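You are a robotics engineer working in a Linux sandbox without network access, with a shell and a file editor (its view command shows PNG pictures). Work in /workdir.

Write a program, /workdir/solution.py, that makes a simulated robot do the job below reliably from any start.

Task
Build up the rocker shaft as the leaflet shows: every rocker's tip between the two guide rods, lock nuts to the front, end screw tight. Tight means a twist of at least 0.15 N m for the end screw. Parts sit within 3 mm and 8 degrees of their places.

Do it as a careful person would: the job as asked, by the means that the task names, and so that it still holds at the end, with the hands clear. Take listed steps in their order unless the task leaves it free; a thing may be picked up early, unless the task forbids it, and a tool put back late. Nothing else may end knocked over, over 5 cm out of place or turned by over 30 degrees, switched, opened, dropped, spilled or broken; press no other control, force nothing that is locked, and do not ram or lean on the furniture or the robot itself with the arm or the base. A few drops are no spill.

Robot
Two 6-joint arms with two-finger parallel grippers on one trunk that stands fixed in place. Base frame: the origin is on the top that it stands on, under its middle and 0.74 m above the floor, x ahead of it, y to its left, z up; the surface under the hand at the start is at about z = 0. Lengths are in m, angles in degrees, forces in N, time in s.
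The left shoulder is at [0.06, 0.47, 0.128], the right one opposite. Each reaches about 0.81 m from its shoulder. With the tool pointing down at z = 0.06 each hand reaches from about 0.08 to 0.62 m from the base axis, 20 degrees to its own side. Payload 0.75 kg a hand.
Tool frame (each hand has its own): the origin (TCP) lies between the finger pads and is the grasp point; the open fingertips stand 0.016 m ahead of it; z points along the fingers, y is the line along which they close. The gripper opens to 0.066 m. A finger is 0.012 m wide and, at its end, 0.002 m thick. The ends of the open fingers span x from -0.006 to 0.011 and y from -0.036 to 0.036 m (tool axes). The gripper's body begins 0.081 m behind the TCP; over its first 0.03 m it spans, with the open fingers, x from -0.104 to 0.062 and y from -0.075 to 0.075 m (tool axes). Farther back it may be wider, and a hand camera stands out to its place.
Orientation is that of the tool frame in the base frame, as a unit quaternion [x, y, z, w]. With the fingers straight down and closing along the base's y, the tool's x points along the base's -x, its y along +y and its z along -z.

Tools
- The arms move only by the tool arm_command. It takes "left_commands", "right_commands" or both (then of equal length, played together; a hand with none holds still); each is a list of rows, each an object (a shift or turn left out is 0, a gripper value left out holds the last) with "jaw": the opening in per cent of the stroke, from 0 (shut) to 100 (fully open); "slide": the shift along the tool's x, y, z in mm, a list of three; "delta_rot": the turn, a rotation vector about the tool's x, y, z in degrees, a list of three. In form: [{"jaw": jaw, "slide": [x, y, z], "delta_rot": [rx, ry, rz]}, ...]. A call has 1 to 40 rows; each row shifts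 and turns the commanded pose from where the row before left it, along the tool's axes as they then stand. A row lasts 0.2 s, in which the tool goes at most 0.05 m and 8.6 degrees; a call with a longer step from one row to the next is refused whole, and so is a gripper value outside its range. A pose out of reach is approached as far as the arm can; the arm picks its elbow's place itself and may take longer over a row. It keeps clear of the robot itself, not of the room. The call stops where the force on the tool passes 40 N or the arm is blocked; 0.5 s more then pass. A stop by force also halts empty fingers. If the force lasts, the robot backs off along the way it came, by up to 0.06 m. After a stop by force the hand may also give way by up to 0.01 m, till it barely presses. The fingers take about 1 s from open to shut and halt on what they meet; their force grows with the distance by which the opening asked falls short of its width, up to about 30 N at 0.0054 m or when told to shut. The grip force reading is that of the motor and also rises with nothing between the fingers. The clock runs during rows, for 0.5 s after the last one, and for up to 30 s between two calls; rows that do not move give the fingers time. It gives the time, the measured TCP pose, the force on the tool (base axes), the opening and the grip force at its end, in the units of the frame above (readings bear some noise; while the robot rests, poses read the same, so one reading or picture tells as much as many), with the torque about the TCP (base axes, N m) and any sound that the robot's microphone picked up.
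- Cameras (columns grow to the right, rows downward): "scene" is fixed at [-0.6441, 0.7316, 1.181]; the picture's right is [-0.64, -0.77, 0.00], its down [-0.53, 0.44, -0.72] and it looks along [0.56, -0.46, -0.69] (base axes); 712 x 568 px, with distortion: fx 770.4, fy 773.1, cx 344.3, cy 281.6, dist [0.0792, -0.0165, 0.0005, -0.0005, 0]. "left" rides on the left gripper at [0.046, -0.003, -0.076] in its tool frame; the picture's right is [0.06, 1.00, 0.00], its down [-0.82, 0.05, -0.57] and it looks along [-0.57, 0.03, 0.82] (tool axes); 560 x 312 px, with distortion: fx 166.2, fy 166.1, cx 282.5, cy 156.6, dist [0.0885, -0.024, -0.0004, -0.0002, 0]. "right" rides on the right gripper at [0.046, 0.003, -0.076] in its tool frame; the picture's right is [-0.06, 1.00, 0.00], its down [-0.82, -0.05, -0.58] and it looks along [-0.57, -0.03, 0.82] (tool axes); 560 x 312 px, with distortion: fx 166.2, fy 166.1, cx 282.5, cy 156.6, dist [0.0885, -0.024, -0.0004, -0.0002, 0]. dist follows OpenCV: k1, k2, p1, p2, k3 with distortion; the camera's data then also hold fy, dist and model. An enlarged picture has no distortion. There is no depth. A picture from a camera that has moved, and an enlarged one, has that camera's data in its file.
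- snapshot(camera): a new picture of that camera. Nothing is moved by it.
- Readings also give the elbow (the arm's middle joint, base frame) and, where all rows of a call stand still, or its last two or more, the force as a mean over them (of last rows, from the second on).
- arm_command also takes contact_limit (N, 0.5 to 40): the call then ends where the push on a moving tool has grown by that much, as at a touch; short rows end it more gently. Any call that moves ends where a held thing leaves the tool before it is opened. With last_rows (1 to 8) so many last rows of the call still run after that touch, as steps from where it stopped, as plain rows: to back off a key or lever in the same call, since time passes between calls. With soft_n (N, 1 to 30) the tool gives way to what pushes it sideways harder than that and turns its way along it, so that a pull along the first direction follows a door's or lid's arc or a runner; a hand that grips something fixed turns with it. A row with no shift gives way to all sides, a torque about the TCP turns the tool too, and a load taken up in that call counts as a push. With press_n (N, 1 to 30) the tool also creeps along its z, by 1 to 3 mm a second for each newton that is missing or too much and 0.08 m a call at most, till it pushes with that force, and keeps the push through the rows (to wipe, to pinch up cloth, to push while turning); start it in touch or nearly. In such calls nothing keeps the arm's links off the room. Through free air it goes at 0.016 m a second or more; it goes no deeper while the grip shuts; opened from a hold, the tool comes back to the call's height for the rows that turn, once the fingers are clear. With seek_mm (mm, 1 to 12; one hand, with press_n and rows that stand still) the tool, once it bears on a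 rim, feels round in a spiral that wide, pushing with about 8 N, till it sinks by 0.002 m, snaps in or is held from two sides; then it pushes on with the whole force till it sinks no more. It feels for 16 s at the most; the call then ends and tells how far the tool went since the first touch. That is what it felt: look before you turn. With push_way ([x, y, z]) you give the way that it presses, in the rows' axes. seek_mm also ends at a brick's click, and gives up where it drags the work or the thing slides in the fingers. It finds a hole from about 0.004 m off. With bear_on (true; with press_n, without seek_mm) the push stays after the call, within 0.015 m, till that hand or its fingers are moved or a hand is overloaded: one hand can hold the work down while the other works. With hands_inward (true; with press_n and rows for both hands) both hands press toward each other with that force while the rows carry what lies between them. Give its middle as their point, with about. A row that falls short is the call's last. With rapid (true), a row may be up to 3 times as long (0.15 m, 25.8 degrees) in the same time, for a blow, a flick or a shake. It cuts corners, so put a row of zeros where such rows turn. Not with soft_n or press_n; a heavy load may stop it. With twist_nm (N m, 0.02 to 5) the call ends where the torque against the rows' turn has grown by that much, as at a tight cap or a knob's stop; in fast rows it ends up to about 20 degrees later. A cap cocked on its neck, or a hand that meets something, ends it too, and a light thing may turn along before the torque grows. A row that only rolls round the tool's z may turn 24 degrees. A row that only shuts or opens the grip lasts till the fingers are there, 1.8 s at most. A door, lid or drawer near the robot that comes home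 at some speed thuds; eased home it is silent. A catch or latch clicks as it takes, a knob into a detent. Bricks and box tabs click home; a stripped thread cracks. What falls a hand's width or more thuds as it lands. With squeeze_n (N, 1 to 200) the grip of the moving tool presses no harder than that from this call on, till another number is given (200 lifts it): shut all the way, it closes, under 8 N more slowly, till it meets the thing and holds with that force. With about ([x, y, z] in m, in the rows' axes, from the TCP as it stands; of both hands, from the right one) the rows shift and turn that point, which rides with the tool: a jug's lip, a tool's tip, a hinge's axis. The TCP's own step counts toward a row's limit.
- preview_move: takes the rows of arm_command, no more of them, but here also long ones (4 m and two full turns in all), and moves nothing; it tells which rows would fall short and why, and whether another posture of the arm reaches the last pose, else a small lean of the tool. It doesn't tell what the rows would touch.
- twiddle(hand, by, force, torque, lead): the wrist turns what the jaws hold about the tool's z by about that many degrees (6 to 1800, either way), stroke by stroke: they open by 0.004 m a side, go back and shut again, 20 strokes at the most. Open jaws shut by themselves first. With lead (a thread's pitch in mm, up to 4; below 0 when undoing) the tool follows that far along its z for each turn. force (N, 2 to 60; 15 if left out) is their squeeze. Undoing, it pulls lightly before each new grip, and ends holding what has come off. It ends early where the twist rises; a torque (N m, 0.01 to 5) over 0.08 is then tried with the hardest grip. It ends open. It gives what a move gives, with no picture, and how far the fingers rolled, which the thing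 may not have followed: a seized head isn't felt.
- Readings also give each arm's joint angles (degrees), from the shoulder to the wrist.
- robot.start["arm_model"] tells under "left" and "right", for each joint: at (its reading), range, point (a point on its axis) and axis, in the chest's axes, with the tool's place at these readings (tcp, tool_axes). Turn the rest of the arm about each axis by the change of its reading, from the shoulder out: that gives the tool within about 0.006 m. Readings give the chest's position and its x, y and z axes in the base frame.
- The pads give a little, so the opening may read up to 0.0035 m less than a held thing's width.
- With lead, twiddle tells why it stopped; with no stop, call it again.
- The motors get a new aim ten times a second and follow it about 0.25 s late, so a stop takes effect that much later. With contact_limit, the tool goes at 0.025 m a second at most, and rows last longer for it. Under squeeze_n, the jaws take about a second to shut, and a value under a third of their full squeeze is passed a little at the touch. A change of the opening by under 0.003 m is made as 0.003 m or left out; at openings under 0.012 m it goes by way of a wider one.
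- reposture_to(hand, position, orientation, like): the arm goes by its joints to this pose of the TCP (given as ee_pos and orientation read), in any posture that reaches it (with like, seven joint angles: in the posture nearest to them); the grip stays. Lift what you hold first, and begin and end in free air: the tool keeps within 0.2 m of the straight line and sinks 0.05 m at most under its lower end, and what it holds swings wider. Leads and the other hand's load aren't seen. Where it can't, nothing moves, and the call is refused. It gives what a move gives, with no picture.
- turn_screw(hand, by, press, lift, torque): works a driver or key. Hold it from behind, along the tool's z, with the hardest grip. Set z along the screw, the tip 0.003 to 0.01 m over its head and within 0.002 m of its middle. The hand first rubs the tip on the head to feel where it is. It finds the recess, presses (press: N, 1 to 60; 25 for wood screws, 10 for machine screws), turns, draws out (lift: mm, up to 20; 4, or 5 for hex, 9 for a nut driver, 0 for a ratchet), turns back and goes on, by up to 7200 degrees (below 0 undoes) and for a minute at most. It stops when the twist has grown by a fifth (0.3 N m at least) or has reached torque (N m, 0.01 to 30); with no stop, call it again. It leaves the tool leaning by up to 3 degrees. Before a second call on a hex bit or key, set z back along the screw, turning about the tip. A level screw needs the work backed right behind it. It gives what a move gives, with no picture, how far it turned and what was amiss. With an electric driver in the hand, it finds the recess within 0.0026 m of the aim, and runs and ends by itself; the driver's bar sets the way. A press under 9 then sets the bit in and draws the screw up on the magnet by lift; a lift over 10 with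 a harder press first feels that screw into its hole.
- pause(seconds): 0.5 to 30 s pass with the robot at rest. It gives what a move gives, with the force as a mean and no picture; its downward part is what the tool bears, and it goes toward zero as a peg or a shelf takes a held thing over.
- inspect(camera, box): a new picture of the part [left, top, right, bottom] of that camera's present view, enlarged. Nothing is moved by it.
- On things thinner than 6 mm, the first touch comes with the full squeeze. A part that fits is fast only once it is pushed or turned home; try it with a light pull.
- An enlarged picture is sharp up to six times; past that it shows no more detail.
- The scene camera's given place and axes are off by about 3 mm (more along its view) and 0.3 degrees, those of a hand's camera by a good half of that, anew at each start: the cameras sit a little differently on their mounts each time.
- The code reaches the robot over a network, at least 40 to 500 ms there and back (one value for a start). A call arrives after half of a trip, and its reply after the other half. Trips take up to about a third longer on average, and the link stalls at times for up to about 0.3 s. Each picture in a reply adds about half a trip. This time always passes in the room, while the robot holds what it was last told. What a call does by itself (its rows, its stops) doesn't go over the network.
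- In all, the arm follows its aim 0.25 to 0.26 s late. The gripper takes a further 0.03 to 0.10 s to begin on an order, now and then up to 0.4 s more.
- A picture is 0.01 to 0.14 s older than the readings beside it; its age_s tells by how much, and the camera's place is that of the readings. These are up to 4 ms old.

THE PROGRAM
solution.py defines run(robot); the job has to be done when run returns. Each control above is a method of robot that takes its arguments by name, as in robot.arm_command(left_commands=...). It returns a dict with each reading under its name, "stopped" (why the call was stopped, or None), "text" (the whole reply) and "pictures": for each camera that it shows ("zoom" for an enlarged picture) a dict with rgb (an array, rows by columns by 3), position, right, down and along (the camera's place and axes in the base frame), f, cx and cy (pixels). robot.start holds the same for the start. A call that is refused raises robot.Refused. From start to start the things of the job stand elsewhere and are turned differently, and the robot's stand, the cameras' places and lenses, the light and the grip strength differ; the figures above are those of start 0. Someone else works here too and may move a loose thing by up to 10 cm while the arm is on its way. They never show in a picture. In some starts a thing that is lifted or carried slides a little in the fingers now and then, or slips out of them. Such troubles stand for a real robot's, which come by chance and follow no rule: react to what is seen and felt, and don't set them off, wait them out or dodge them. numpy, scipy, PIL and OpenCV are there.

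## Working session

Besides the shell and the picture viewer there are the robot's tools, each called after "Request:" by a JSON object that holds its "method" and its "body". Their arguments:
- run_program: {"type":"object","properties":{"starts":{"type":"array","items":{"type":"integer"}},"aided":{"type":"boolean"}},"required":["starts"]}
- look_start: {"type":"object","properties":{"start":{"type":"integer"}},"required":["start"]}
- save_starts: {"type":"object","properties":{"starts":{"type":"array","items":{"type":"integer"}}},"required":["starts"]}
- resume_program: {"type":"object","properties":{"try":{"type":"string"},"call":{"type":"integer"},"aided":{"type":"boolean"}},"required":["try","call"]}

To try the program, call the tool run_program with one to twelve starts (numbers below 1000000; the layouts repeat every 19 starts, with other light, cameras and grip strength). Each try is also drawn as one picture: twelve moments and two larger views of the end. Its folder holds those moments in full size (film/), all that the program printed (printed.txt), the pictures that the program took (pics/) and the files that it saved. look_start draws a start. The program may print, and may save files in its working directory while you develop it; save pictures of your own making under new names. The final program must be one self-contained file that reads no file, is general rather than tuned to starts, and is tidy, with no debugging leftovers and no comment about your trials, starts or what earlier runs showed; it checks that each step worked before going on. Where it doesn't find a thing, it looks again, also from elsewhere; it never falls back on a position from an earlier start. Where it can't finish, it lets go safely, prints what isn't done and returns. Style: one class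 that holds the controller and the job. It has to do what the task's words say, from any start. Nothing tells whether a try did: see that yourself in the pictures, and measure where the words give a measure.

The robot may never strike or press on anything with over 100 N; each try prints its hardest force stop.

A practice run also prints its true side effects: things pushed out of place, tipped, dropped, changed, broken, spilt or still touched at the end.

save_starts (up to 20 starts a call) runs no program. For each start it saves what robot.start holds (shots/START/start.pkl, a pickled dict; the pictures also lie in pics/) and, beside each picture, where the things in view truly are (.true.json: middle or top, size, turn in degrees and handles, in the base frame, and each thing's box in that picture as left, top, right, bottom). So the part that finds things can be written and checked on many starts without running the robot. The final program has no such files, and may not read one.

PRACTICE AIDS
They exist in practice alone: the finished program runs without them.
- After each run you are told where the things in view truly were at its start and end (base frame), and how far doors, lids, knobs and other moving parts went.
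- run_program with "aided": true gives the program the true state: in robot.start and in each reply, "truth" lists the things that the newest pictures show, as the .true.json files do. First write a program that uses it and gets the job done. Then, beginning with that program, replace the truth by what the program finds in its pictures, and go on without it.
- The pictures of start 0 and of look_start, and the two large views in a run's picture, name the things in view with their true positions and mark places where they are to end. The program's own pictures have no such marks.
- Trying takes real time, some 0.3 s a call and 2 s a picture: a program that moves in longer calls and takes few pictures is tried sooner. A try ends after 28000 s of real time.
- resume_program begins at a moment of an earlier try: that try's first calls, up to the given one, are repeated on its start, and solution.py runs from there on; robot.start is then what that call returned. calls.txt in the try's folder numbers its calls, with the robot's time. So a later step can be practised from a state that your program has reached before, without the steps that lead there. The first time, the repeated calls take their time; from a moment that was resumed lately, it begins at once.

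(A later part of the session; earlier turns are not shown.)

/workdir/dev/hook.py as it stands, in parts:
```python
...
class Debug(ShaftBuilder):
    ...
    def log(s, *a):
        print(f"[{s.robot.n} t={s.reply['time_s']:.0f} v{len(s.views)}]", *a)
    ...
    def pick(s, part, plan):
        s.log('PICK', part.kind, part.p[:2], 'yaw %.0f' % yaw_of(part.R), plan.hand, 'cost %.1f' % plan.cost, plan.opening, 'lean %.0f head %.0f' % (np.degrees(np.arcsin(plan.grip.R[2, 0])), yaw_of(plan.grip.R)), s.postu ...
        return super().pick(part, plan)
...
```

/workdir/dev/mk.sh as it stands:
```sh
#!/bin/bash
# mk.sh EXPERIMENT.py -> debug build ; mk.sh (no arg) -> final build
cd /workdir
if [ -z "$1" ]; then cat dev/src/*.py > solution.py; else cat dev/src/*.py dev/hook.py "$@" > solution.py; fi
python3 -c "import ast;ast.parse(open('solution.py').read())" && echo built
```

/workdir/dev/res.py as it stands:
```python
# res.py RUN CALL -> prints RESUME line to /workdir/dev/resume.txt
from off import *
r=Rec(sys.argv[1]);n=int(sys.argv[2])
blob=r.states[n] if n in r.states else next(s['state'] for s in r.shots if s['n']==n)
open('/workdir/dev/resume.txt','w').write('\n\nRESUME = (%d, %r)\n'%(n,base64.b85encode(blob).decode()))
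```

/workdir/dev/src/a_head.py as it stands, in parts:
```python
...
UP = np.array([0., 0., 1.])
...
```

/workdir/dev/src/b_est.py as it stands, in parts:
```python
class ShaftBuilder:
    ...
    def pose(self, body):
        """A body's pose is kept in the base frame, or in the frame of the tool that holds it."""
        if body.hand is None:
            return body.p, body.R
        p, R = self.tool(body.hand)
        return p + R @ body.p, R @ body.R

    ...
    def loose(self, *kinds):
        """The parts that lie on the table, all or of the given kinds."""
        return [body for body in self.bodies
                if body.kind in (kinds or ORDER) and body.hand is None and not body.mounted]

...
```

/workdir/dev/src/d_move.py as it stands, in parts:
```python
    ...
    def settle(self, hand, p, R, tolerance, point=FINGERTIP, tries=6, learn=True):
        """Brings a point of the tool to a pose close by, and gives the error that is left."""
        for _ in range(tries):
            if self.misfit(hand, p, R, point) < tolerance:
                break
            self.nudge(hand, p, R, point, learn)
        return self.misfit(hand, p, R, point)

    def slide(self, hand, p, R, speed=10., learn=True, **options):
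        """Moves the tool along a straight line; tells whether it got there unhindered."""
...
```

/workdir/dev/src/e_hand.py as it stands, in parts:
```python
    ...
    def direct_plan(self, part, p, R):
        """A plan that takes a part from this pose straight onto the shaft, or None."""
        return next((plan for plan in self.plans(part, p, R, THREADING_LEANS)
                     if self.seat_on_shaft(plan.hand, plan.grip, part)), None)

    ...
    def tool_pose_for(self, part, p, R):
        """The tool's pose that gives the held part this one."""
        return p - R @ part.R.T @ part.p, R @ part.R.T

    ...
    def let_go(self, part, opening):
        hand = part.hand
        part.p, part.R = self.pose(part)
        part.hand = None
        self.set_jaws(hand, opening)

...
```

```bash
cd /workdir/dev
python3 res.py 015 42; cat > e3.py <<'EOF'


def main(b):
    b.verbose = False
    for xy, h in (((336, 255), 15), ((345, 93), 25), ((205, 157), 35), ((214, 271), 50), ((271, 150), 75), ((431, -160), 42)):
        part = min(b.loose(), key=lambda x: np.linalg.norm(x.p[:2] - xy))
        plan = b.direct_plan(part, part.p, part.R); hand = plan.hand; p0, R0 = part.p, part.R
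        b.pick(part, plan)
        b.slide(hand, *b.tool_pose_for(part, p0 + 90 * UP, R0))
        b.slide(hand, *b.tool_pose_for(part, p0 + h * UP, R0))
        b.settle(hand, *b.tool_pose_for(part, p0 + h * UP, R0), 1.5)
        b.log('release', part.kind, b.pose(part)[0])
        b.let_go(part, plan.opening); part.p = p0
        b.robot.pause(seconds=1)
EOF
cd ..; dev/mk.sh dev/resume.txt dev/e3.py
```

```text
built
```

Request:
{"method": "resume_program", "body": {"try": "runs/015_start7", "call": 42, "aided": true}}

```text
start 7: the program ran to its end; ended at 209 s after 79 calls; force stops 0; side effects: none; picture: runs/016_start7/film.png
truly, at the start (base frame, m): thrust collar middle [0.097, -0.033, 0.005], turned -120.0 degrees; exhaust rocker middle [0.124, 0.127, 0.008], turned -63.0 degrees; shaft pedestal middle [0.143, -0.201, 0.01], turned -114.0 degrees; intake rocker middle [0.2, 0.155, 0.008], turned -93.0 degrees; spacer sleeve middle [0.088, -0.121, 0.01], turned -106.0 degrees; intake rocker middle [0.267, 0.147, 0.008], turned -75.0 degrees; shaft pedestal middle [0.264, -0.183, 0.01], turned -77.0 degrees; exhaust rocker middle [0.211, 0.269, 0.008], turned -80.0 degrees; spacer sleeve middle [0.167, -0.272, 0.01], turned -98.0 degrees; exhaust rocker middle [0.334, 0.253, 0.008], turned -87.0 degrees; shaft pedestal middle [0.431, -0.16, 0.01], turned -104.0 degrees; intake rocker middle [0.342, 0.09, 0.008], turned -79.0 degrees; thrust collar middle [0.368, -0.086, 0.005], turned -73.0 degrees; shaft end cap middle [0.415, -0.227, 0.006], turned -56.0 degrees; end screw middle [0.257, -0.327, 0.031], turned -95.0 degrees; hex key middle [0.327, -0.332, 0.048], turned -95.0 degrees
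truly, at the end (base frame, m): thrust collar middle [0.097, -0.033, 0.005], turned -120.0 degrees; shaft pedestal middle [0.143, -0.201, 0.01], turned -114.0 degrees; intake rocker middle [0.202, 0.154, 0.008], turned -93.0 degrees; spacer sleeve middle [0.088, -0.121, 0.01], turned -106.0 degrees; intake rocker middle [0.267, 0.142, 0.008], turned -77.0 degrees; shaft pedestal middle [0.264, -0.183, 0.01], turned -77.0 degrees; exhaust rocker middle [0.211, 0.268, 0.008], turned -80.0 degrees; spacer sleeve middle [0.167, -0.272, 0.01], turned -98.0 degrees; exhaust rocker middle [0.335, 0.253, 0.008], turned -87.0 degrees; shaft pedestal middle [0.434, -0.162, 0.01], turned -105.0 degrees; intake rocker middle [0.343, 0.091, 0.008], turned -81.0 degrees; thrust collar middle [0.368, -0.086, 0.005], turned -73.0 degrees; shaft end cap middle [0.415, -0.227, 0.006], turned -56.0 degrees; end screw middle [0.257, -0.327, 0.031], turned -95.0 degrees; hex key middle [0.327, -0.332, 0.048], turned -95.0 degrees; screw block middle [0.292, -0.329, 0.018], turned -95.0 degrees
44.64  36.68  75.84]
[53 t=94 v3] release exhaust [337.16 255.61  14.09]
[55 t=95 v3] PICK intake [345.85  93.32] yaw -78 left cost 1.5 50.5 lean 30 head -0 [ 46.95  18.57 113.18  32.54  26.   117.7 ]
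[66 t=117 v6] release intake [345.62  93.55  23.8 ]
[68 t=118 v6] PICK intake [205.92 156.84] yaw -93 left cost 1.7 50.5 lean 24 head -0 [ 58.     1.51 136.06  29.05  25.85 115.7 ]
[79 t=138 v9] release intake [206.23 157.3   34.88]
[81 t=139 v9] PICK exhaust [215.93 270.65] yaw -79 left cost 2.5 50.5 lean 24 head -0 [ 41.07 -14.97 154.47  31.94  25.52 110.03]
[91 t=157 v12] release exhaust [215.5  270.33  50.6 ]
[93 t=159 v12] PICK intake [271.98 149.59] yaw -75 left cost 2.0 50.5 lean 24 head -0 [ 52.85   5.71 130.39  19.59  23.   136.16]
[105 t=178 v15] release intake [270.81 149.41  75.96]
[107 t=180 v15] PICK pedestal [ 431.42 -161.39] yaw -105 right cost 1.5 62.5 lean 30 head 180 [ 28.86  23.64 104.09  37.99  39.41 105.24]
[119 t=205 v18] release pedestal [ 431.88 -161.73   41.76]
```

```bash
cd /workdir; ls; ls dev dev/src; wc -l dev/src/*.py
```

```text
dev
pics
runs
shots
solution.py
start0
v
dev:
ba1.py
cal1.pkl
cal1.py
cal2.pkl
cal2.py
cal3.py
cal3left.pkl
cal3right.pkl
cal4.py
e1.py
e2.py
e3.py
ef.py
geo.py
hook.py
lib.py
mk.sh
mont.py
off.py
p1.py
plot.py
res.py
resume.txt
show.py
src
t1.py
t2.out
t2.py
t3.py
t4.py
t5.py
t6.py
t7.py
t8.py
truth.json

dev/src:
a_head.py
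b_est.py
c_find.py
d_move.py
e_hand.py
  328 dev/src/a_head.py
  320 dev/src/b_est.py
  230 dev/src/c_find.py
  187 dev/src/d_move.py
  194 dev/src/e_hand.py
 1259 total
```

```bash
cd /workdir; cat dev/src/a_head.py
```

```text
"""Builds up the rocker shaft on its jig.

Lengths are in mm and angles in degrees, in the base frame unless a name says otherwise.
The arms' readings are several degrees off, so a Kalman filter keeps each arm's calibration
together with the poses of the jig and the parts, and corrects all of them from the edges
seen in every hand picture.
"""
from itertools import combinations, islice, product
from types import SimpleNamespace as Record

import cv2
import numpy as np
from scipy.linalg import block_diag
from scipy.spatial import ConvexHull
from scipy.spatial.transform import Rotation

# The leaflet's order, from the foot of the shaft upward.
ORDER = ['collar', 'exhaust', 'pedestal', 'intake', 'sleeve', 'intake', 'pedestal', 'exhaust',
         'sleeve', 'exhaust', 'pedestal', 'intake', 'collar', 'cap']
ROCKERS = ('exhaust', 'intake')
ROUND = ('collar', 'sleeve', 'cap', 'screw')
UP = np.array([0., 0., 1.])
TABLE = np.array([[-200., -520.], [600., 520.]])            # where things are looked for
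ON_TABLE = [10, 10, 0.05, 0.02, 0.02, 15]                   # doubt about a thing that stands there
PLAIN_MATCH, SURE_MATCH = 0.55, 0.66                        # scores to know a thing again, and anew
TILES = [(188, 100, 378, 206), (110, 5, 300, 111), (265, 5, 455, 111)]  # what the open fingers leave free

# Arm: a shoulder, an elbow and a spherical wrist. SIDE is the sign of a shoulder's y.
SIDE = {'left': 1, 'right': -1}
SHOULDER = np.array([60., 470., 128.])
UPPER_ARM, ARM_KINK = np.hypot(300, 60), np.degrees(np.arctan2(60, 300))
FOREARM, WRIST_TO_TCP = 300., 199.74
TOOL_AXES = np.array([[0., 0, 1], [0, 1, 0], [-1, 0, 0]])
JOINT_MIN = np.array([-58., -100, 28, -170, 8, -172])
JOINT_MAX = np.array([75.5, 66, 172, 170, 123, 172])
SAG = np.array([0, 0.13, 0.115, 0.45, 0.38, 0])             # how far a joint gives to its load
PLAY = np.array([0.3, 0.07, 0.2, 0.12, 0.15, 0.25])         # friction's dead band, each way
PLAY_BY_LOAD = np.array([0, 0.075, 0.07, 0, 0, 0])
STEP_SCATTER = np.array([0.08, 0.08, 0.1, 0.2, 0.18, 0.2])  # of a joint's step, from stick-slip
STROKE = 66.
HOVER = 40.                                                 # how high a hand waits over a place
ERROR_WEIGHTS = np.array([1, 1, 0.6, 1, 1, 0.5])            # of a pose's error in mm and degrees
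FINGERTIP = np.array([2.6, 0., 16.3])                       # middle of the tips, tool axes

# An arm's calibration, and how little is known of it at first.
OFFSET, BASE, MOUNT_TURN, MOUNT_SHIFT, WOBBLE = (slice(0, 6), slice(6, 9), slice(9, 12),
                                                 slice(12, 15), slice(15, 21))
WOBBLE_SIGMA = np.array([0.05, 0.07, 0.07, 0.15, 0.15, 0.15])
ARM_SIGMA = np.r_[1, 1, 1, 2.5, 2.5, 2.5, [7] * 3, [0.25] * 3, [1.2] * 3, WOBBLE_SIGMA]


def turn(axis, angle):
    """Rotation about the x, y or z axis (0, 1, 2)."""
    c, s = np.cos(np.radians(angle)), np.sin(np.radians(angle))
    i, j = (axis + 1) % 3, (axis + 2) % 3
    matrix = np.eye(3)
    matrix[i, i], matrix[i, j], matrix[j, i], matrix[j, j] = c, -s, s, c
    return matrix


def from_rotvec(vector):
    return cv2.Rodrigues(np.radians(vector))[0]


def to_rotvec(matrix):
    return Rotation.from_matrix(matrix).as_rotvec(degrees=True)


def yaw_of(matrix):
    return np.degrees(np.arctan2(matrix[1, 0], matrix[0, 0]))


def wrap(angle):
    return (angle + 180) % 360 - 180


def leaning(heading, lean, side_lean=0.):
    """Tool axes with the fingers down and toward a heading; lean > 0 has the camera on top."""
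    return turn(2, heading + 180) @ turn(0, side_lean) @ turn(1, 180 + lean)


def forward(hand, q):
    """TCP, tool axes and elbow of the nominal arm."""
    sign = -SIDE[hand]
    swing = turn(2, sign * q[0])
    elbow = SHOULDER * [1, -sign, 1] + (swing @ turn(1, q[1] + ARM_KINK))[:, 2] * UPPER_ARM
    forearm = swing @ turn(1, q[1] + q[2] - 90)
    wrist = forearm @ turn(0, sign * q[3]) @ turn(1, q[4]) @ turn(0, sign * q[5])
    return elbow + forearm[:, 0] * FOREARM + wrist[:, 0] * WRIST_TO_TCP, wrist @ TOOL_AXES, elbow


def inverse(hand, p, R):
    """Joint angles of the nominal arm, or None beyond its reach."""
    sign = -SIDE[hand]
    wrist = p - R[:, 2] * WRIST_TO_TCP - SHOULDER * [1, -sign, 1]
    out, span = np.hypot(*wrist[:2]), np.linalg.norm(wrist)
    if not 60 < span < UPPER_ARM + FOREARM:
        return None
    shoulder = np.arccos((UPPER_ARM ** 2 + span ** 2 - FOREARM ** 2) / (2 * UPPER_ARM * span))
    elbow = np.arccos((UPPER_ARM ** 2 + FOREARM ** 2 - span ** 2) / (2 * UPPER_ARM * FOREARM))
    swing = np.degrees(np.arctan2(wrist[1], wrist[0]))
    q2 = np.degrees(np.arctan2(out, wrist[2]) - shoulder) - ARM_KINK
    q3 = 180 - np.degrees(elbow) + ARM_KINK
    M = (turn(2, swing) @ turn(1, q2 + q3 - 90)).T @ R @ TOOL_AXES.T
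    q4, q5, q6 = np.degrees([np.arctan2(M[1, 0], -M[2, 0]), np.arccos(np.clip(M[0, 0], -1, 1)),
                             np.arctan2(M[0, 1], M[0, 2])])
    return np.array([sign * swing, q2, q3, sign * q4, q5, sign * q6])


def gravity_load(hand, q):
    """The weight's torque on each joint, in a unit that SAG and PLAY_BY_LOAD go by."""
    def energy(angles):
        p, R, elbow = forward(hand, angles)
        return 0.8 * elbow[2] + 1.6 * p[2] - (0.6 * WRIST_TO_TCP + 100) * R[2, 2]

    return (np.array([energy(q + step) for step in 0.01 * np.eye(6)]) - energy(q)) / np.radians(1)


# Shapes, made of convex solids.

def circle(radius, x=0., y=0., corners=24):
    angles = np.arange(corners) * 2 * np.pi / corners
    return np.c_[np.cos(angles), np.sin(angles)] * radius * (1 + 3.3 / corners ** 2) + [x, y]


def rectangle(x0, x1, y0, y1):
    return np.array([(x0, y0), (x1, y0), (x1, y1), (x0, y1)], float)


def mirrored(half):
    return np.array(half + [(x, -y) for x, y in half[::-1]], float)


def level(outline, z):
    return np.c_[outline, np.full(len(outline), float(z))]


def hull(*layers, bore=0., plain=True):
    """The solid round these points; plain: its outline shows plainly in pictures."""
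    points = np.concatenate(layers).astype(float)
    mesh = ConvexHull(points)
    pairs = np.array([(face, other) for face, others in enumerate(mesh.neighbors) for other in others
                      if face < other and mesh.equations[face, :3] @ mesh.equations[other, :3] < 0.99999])
    ends = points[[np.intersect1d(*mesh.simplices[pair]) for pair in pairs]]
    low, high = points.min(0), points.max(0)
    return Record(corners=points[mesh.vertices], planes=np.unique(mesh.equations.round(6), axis=0),
                  ends=ends, faces=mesh.equations[pairs], middle=points.mean(0), low=low, high=high,
                  size=np.linalg.norm(points - points.mean(0), axis=1).max(), bore=bore, plain=plain)


def prism(outline, bottom, top, **options):
    return hull(level(outline, bottom), level(outline, top), **options)


def shape(height, solids, rims=(), fine_rims=()):
    """rims are (radius, z) of circles about the z axis; the fine ones show only from close by."""
    return Record(height=height, solids=solids, rims=list(rims), fine_rims=list(fine_rims))


def bored(outline, height, *extras):
    return shape(height, [prism(outline, 0.3, height - 0.3, bore=BORE), *extras], [(BORE, height - CHAMFER)],
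                 [(BORE + CHAMFER, height), (BORE, CHAMFER)])


BORE, CHAMFER = 9.15, 1.4
SHAFT_TOP, SEAT = 257.6, 36.
ROCKER = bored(mirrored([(44.5, 2), (40, 6), (3.6, 15.25), (-3, 15.25), (-28.5, 7.6), (-33.2, 3)]), 16,
               prism(rectangle(-29, -20, -17, 15), 3, 13, plain=False))
SHAPES = {
    'exhaust': ROCKER,
    'intake': ROCKER,
    'pedestal': bored(mirrored([(28, 19), (4, 19), (-9.3, 11.1), (-12.6, 7.25), (-14.3, 2.5)])[:, ::-1], 20),
    'sleeve': bored(circle(12.9), 20),
    'collar': bored(circle(13.95), 10),
    'cap': shape(11, [prism(circle(13.95), 0.5, 10.5, bore=4.3)], [(4.3, 10.2)]),
    'screw': shape(8, [prism(circle(6.5), 0, 7.6), prism(circle(4), -17.4, 0)]),
    'block': shape(36, [prism(rectangle(-30, 30, -60, 60), 0, 35.5),
                        prism(rectangle(-34, 34, 24, 46), 36, 92, plain=False)]),
    'leaflet': shape(265, [hull(level(rectangle(-210, 210, -97, 97), 0), level(rectangle(-210, 210, 35, 40), 265))]),
    # The jig's x points from the shaft to the fence; the rods stand at -y.
    'jig': shape(SHAFT_TOP, [
        hull(level(circle(9), SEAT), level(circle(9), SHAFT_TOP - 1.5), level(circle(7.5), SHAFT_TOP), bore=4.),
        prism(rectangle(-54, 54, -68.9, 68.9), 0, 10),
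        prism(rectangle(-20, 29, -20, 20), 10, SEAT, plain=False),
        hull(level(rectangle(29.2, 37.2, -20, 20), 10), level(rectangle(29.2, 37.2, -20, 20), 230.5),
             level(rectangle(33, 37.2, -20, 20), 237.5)),
        *[hull(level(circle(2.9, x, -35.9, 12), 10), level(circle(2.9, x, -35.9, 12), 237.5), [(x, -35.9, 240.5)])
          for x in (-13.5, 13.5)],
        *[prism(circle(4.6, x, y, 12), 10, 14) for x in (-44.3, 44.3) for y in (-59.4, 59.4)]],
        [(4., SHAFT_TOP - 0.8)], [(7.5, SHAFT_TOP)]),
    'trunk': shape(700, [prism(circle(52), 0, 72), prism(rectangle(-45, 40, -40, 40), 72, 135),
                         hull(level(circle(30), 100), level(circle(30, -160), 560)),
                         *[prism(circle(105, 60, y, 8), 0, 30) for y in (-470, 470)],
                         *[prism(circle(70, 60, y, 8), 30, 130) for y in (-470, 470)]]),
}
# Ways to grip a part: the point between the fingertips, the hand's heading, the width, a cost.
ROCKER_GRIPS = [((0.3, 0, 8), ahead + skew, width, cost) for ahead in (0, 180) for sign in (1, -1)
                for skew, width, cost in ((0, 30.5, 0), (15 * sign, 31, 2), (30 * sign, 34, 6), (45 * sign, 41, 12))
                if skew or sign > 0]
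GRIPS = {
    'exhaust': ROCKER_GRIPS,
    'intake': ROCKER_GRIPS,
    'pedestal': [((0, 6.8, 10), heading, 42.5, 0) for heading in (0, 180)]
                + [((0, 14, 10), heading, 38, 1) for heading in (90, 270)],
    **{kind: [((0, 0, z), heading, width, 0) for heading in range(0, 360, 15)]
       for kind, z, width in (('collar', 5.5, 28), ('cap', 6, 28), ('sleeve', 10, 26), ('screw', 4.5, 13))},
}
THREADING_LEANS = (30, 36, 24, 18, 41)                      # the camera then looks down the bore
ALL_LEANS = THREADING_LEANS + (10, 0, -15, -30, -40, -46, -51)
# The finger on the tool's +y side when the jaws are shut.
FINGER = hull([(-2.6, 0, 16.5), (7.8, 0, 16.5), (-2.6, 1.6, 16.5), (7.8, 1.6, 16.5),
               (-27, 7, -56), (28, 5, -50), (-27, 24, -56), (29, 24, -48),
               (-20, 7, -81), (20, 7, -81), (-20, 26, -81), (20, 26, -81)])


def along_segments(ends, lengths, spacing):
    """Points spread evenly over line segments, and the segment that each lies on."""
    total = np.cumsum(lengths)
    count = max(8, int(total[-1] / spacing))
    places = (np.arange(count) + 0.5) * total[-1] / count
    index = np.searchsorted(total, places)
    back = (total[index] - places) / lengths[index]
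    return ends[index, 1] + back[:, None] * (ends[index, 0] - ends[index, 1]), index


def wire(solid, spacing):
    """Points along a solid's edges."""
    lengths = np.linalg.norm(solid.ends[:, 1] - solid.ends[:, 0], axis=1)
    return np.r_[solid.corners, along_segments(solid.ends, lengths, spacing)[0]]


def box_points(x, y, z):
    return np.array(list(product(*(np.linspace(a, b, int((b - a) / 14) + 2) for a, b in (x, y, z)))))


FINGER_POINTS = wire(FINGER, 9)
PALM_POINTS = np.r_[box_points((-32, 35), (-75, 75), (-111, -81)), box_points((35, 62), (-16, 16), (-111, -81)),
                    box_points((-104, -45), (-30, 30), (-125, -92)), box_points((-75, -32), (-30, 30), (-150, -81))]


def shape_edges(form, eye, spacing, fine):
    """Points, tangents and loop numbers of the edges that a shape shows to an eye.

    spacing is an angle in radians. Seen from the eye, a tangent has the material on its left.
    """
    points, tangents = [], []
    for solid in form.solids:
        facing = solid.faces @ np.r_[eye, 1] > 0
        ends = solid.ends[facing[:, 0] != facing[:, 1]]
        if solid.plain and len(ends):
            rays = (ends - eye) / np.linalg.norm(ends - eye, axis=2, keepdims=True)
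            sweep = np.cross(rays[:, 0], rays[:, 1])
            sides = (ends[:, 1] - ends[:, 0]) * np.sign(sweep @ (eye - solid.middle))[:, None]
            spots, index = along_segments(ends, np.linalg.norm(sweep, axis=1) + 1e-9, spacing)
            points.append(spots)
            tangents.append(sides[index] / (np.linalg.norm(sides[index], axis=1, keepdims=True) + 1e-9))
    for radius, z in form.rims + (form.fine_rims if fine else []):
        ring = circle(1, corners=max(12, int(2 * np.pi * radius / spacing / np.linalg.norm(eye - z * UP))))
        ring /= ring[0, 0]
        points.append(level(ring * radius, z))
        tangents.append(level(ring[:, ::-1] * [1, -1], 0))
    loops = np.repeat(np.arange(len(points)), [len(loop) for loop in points])
    return np.concatenate(points), np.concatenate(tangents), loops


def blocks_view(solid, eye, points, margin):
    """Which points lie behind a solid grown by the margin, all in the solid's frame."""
    rays = points - eye
    toward = solid.middle - eye
    if (np.linalg.norm(np.cross(rays, toward), axis=1) / np.linalg.norm(rays, axis=1)).min() > solid.size + margin:
        return np.zeros(len(points), bool)
    rate = rays @ solid.planes[:, :3].T
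    cross = (margin - solid.planes @ np.r_[eye, 1]) / np.where(np.abs(rate) < 1e-9, 1e-9, rate)
    enter = np.where(rate < 0, cross, 0).max(1)
    hidden = enter < np.where(rate >= 0, cross, 1).min(1, initial=1)
    if solid.bore:
        ends = (solid.high[2] - 1.2, solid.low[2] + 1.2)
        shares = [np.clip((z - eye[2]) / np.where(rays[:, 2] == 0, 1e-9, rays[:, 2]), 0, 1) for z in ends]
        radii = [np.linalg.norm(eye[:2] + rays[:, :2] * share[:, None], axis=1) for share in shares]
        hidden &= np.maximum(*radii) > solid.bore - margin
    return hidden


# Pictures.

def sample(image, pixels):
    pixels = pixels.astype(np.float32)
    flat = pixels.reshape(-1, pixels.shape[-2], 2)
    values = cv2.remap(image, flat[..., 0], flat[..., 1], cv2.INTER_LINEAR, borderMode=cv2.BORDER_REPLICATE)
    return values.reshape(pixels.shape[:-1] + image.shape[2:])


def colour_of(rgb, background):
    """Lightness, redness and yellowness against the background, as logarithms."""
    red, green, blue = np.moveaxis(np.log((rgb + 4) / (background + 4)), -1, 0)
    return (red + green + blue) / 3, red - green, green - blue


def edge_field(image, blur):
    """The structure tensor of a picture, in a form from which edge_strength reads."""
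    smooth = cv2.GaussianBlur(image, (0, 0), blur)
    gx, gy = (cv2.Sobel(smooth, cv2.CV_32F, *order, scale=blur / 8) for order in ((1, 0), (0, 1)))
    return np.dstack([(gx * gx - gy * gy).sum(2), 2 * (gx * gy).sum(2)])


def edge_strength(field, pixels, normals):
    """0 to 1: how plainly an edge with that normal runs through each pixel."""
    tensor = sample(field, pixels)
    nx, ny = normals[..., 0], normals[..., 1]
    across = np.maximum(tensor[..., 0] * (nx * nx - ny * ny) + tensor[..., 1] * 2 * nx * ny, 0)
    return across / (across + 0.3 ** 2)


def measure_edges(image, pixels, normals, reach):
    """Offset along each normal to the plainest edge near by, and that edge's weight."""
    offsets = np.arange(-reach - 1.5, reach + 1.6, 0.5)
    line = pixels[:, None] + offsets[:, None] * normals[:, None]
    along = normals[:, None, ::-1] * [1.2, -1.2]
    profile = sum(sample(image, line + k * along) for k in (-1, 0, 1)) / 3
    slope, offsets = np.linalg.norm(profile[:, 4:] - profile[:, :-4], axis=2), offsets[2:-2]
    peak = (slope[:, 1:-1] >= slope[:, :-2]) & (slope[:, 1:-1] >= slope[:, 2:])
    best = np.argmax(peak * slope[:, 1:-1] * np.exp(-(offsets[1:-1] / reach) ** 2), 1) + 1
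    rows = np.arange(len(best))
    before, at, after = (slope[rows, best + k] for k in (-1, 0, 1))
    fraction = np.clip(0.5 * (before - after) / np.minimum(before - 2 * at + after, -1e-6), -1, 1)
    return offsets[best] + 0.5 * fraction, peak[rows, best - 1] * at ** 2 / (at ** 2 + 0.5 ** 2)
```

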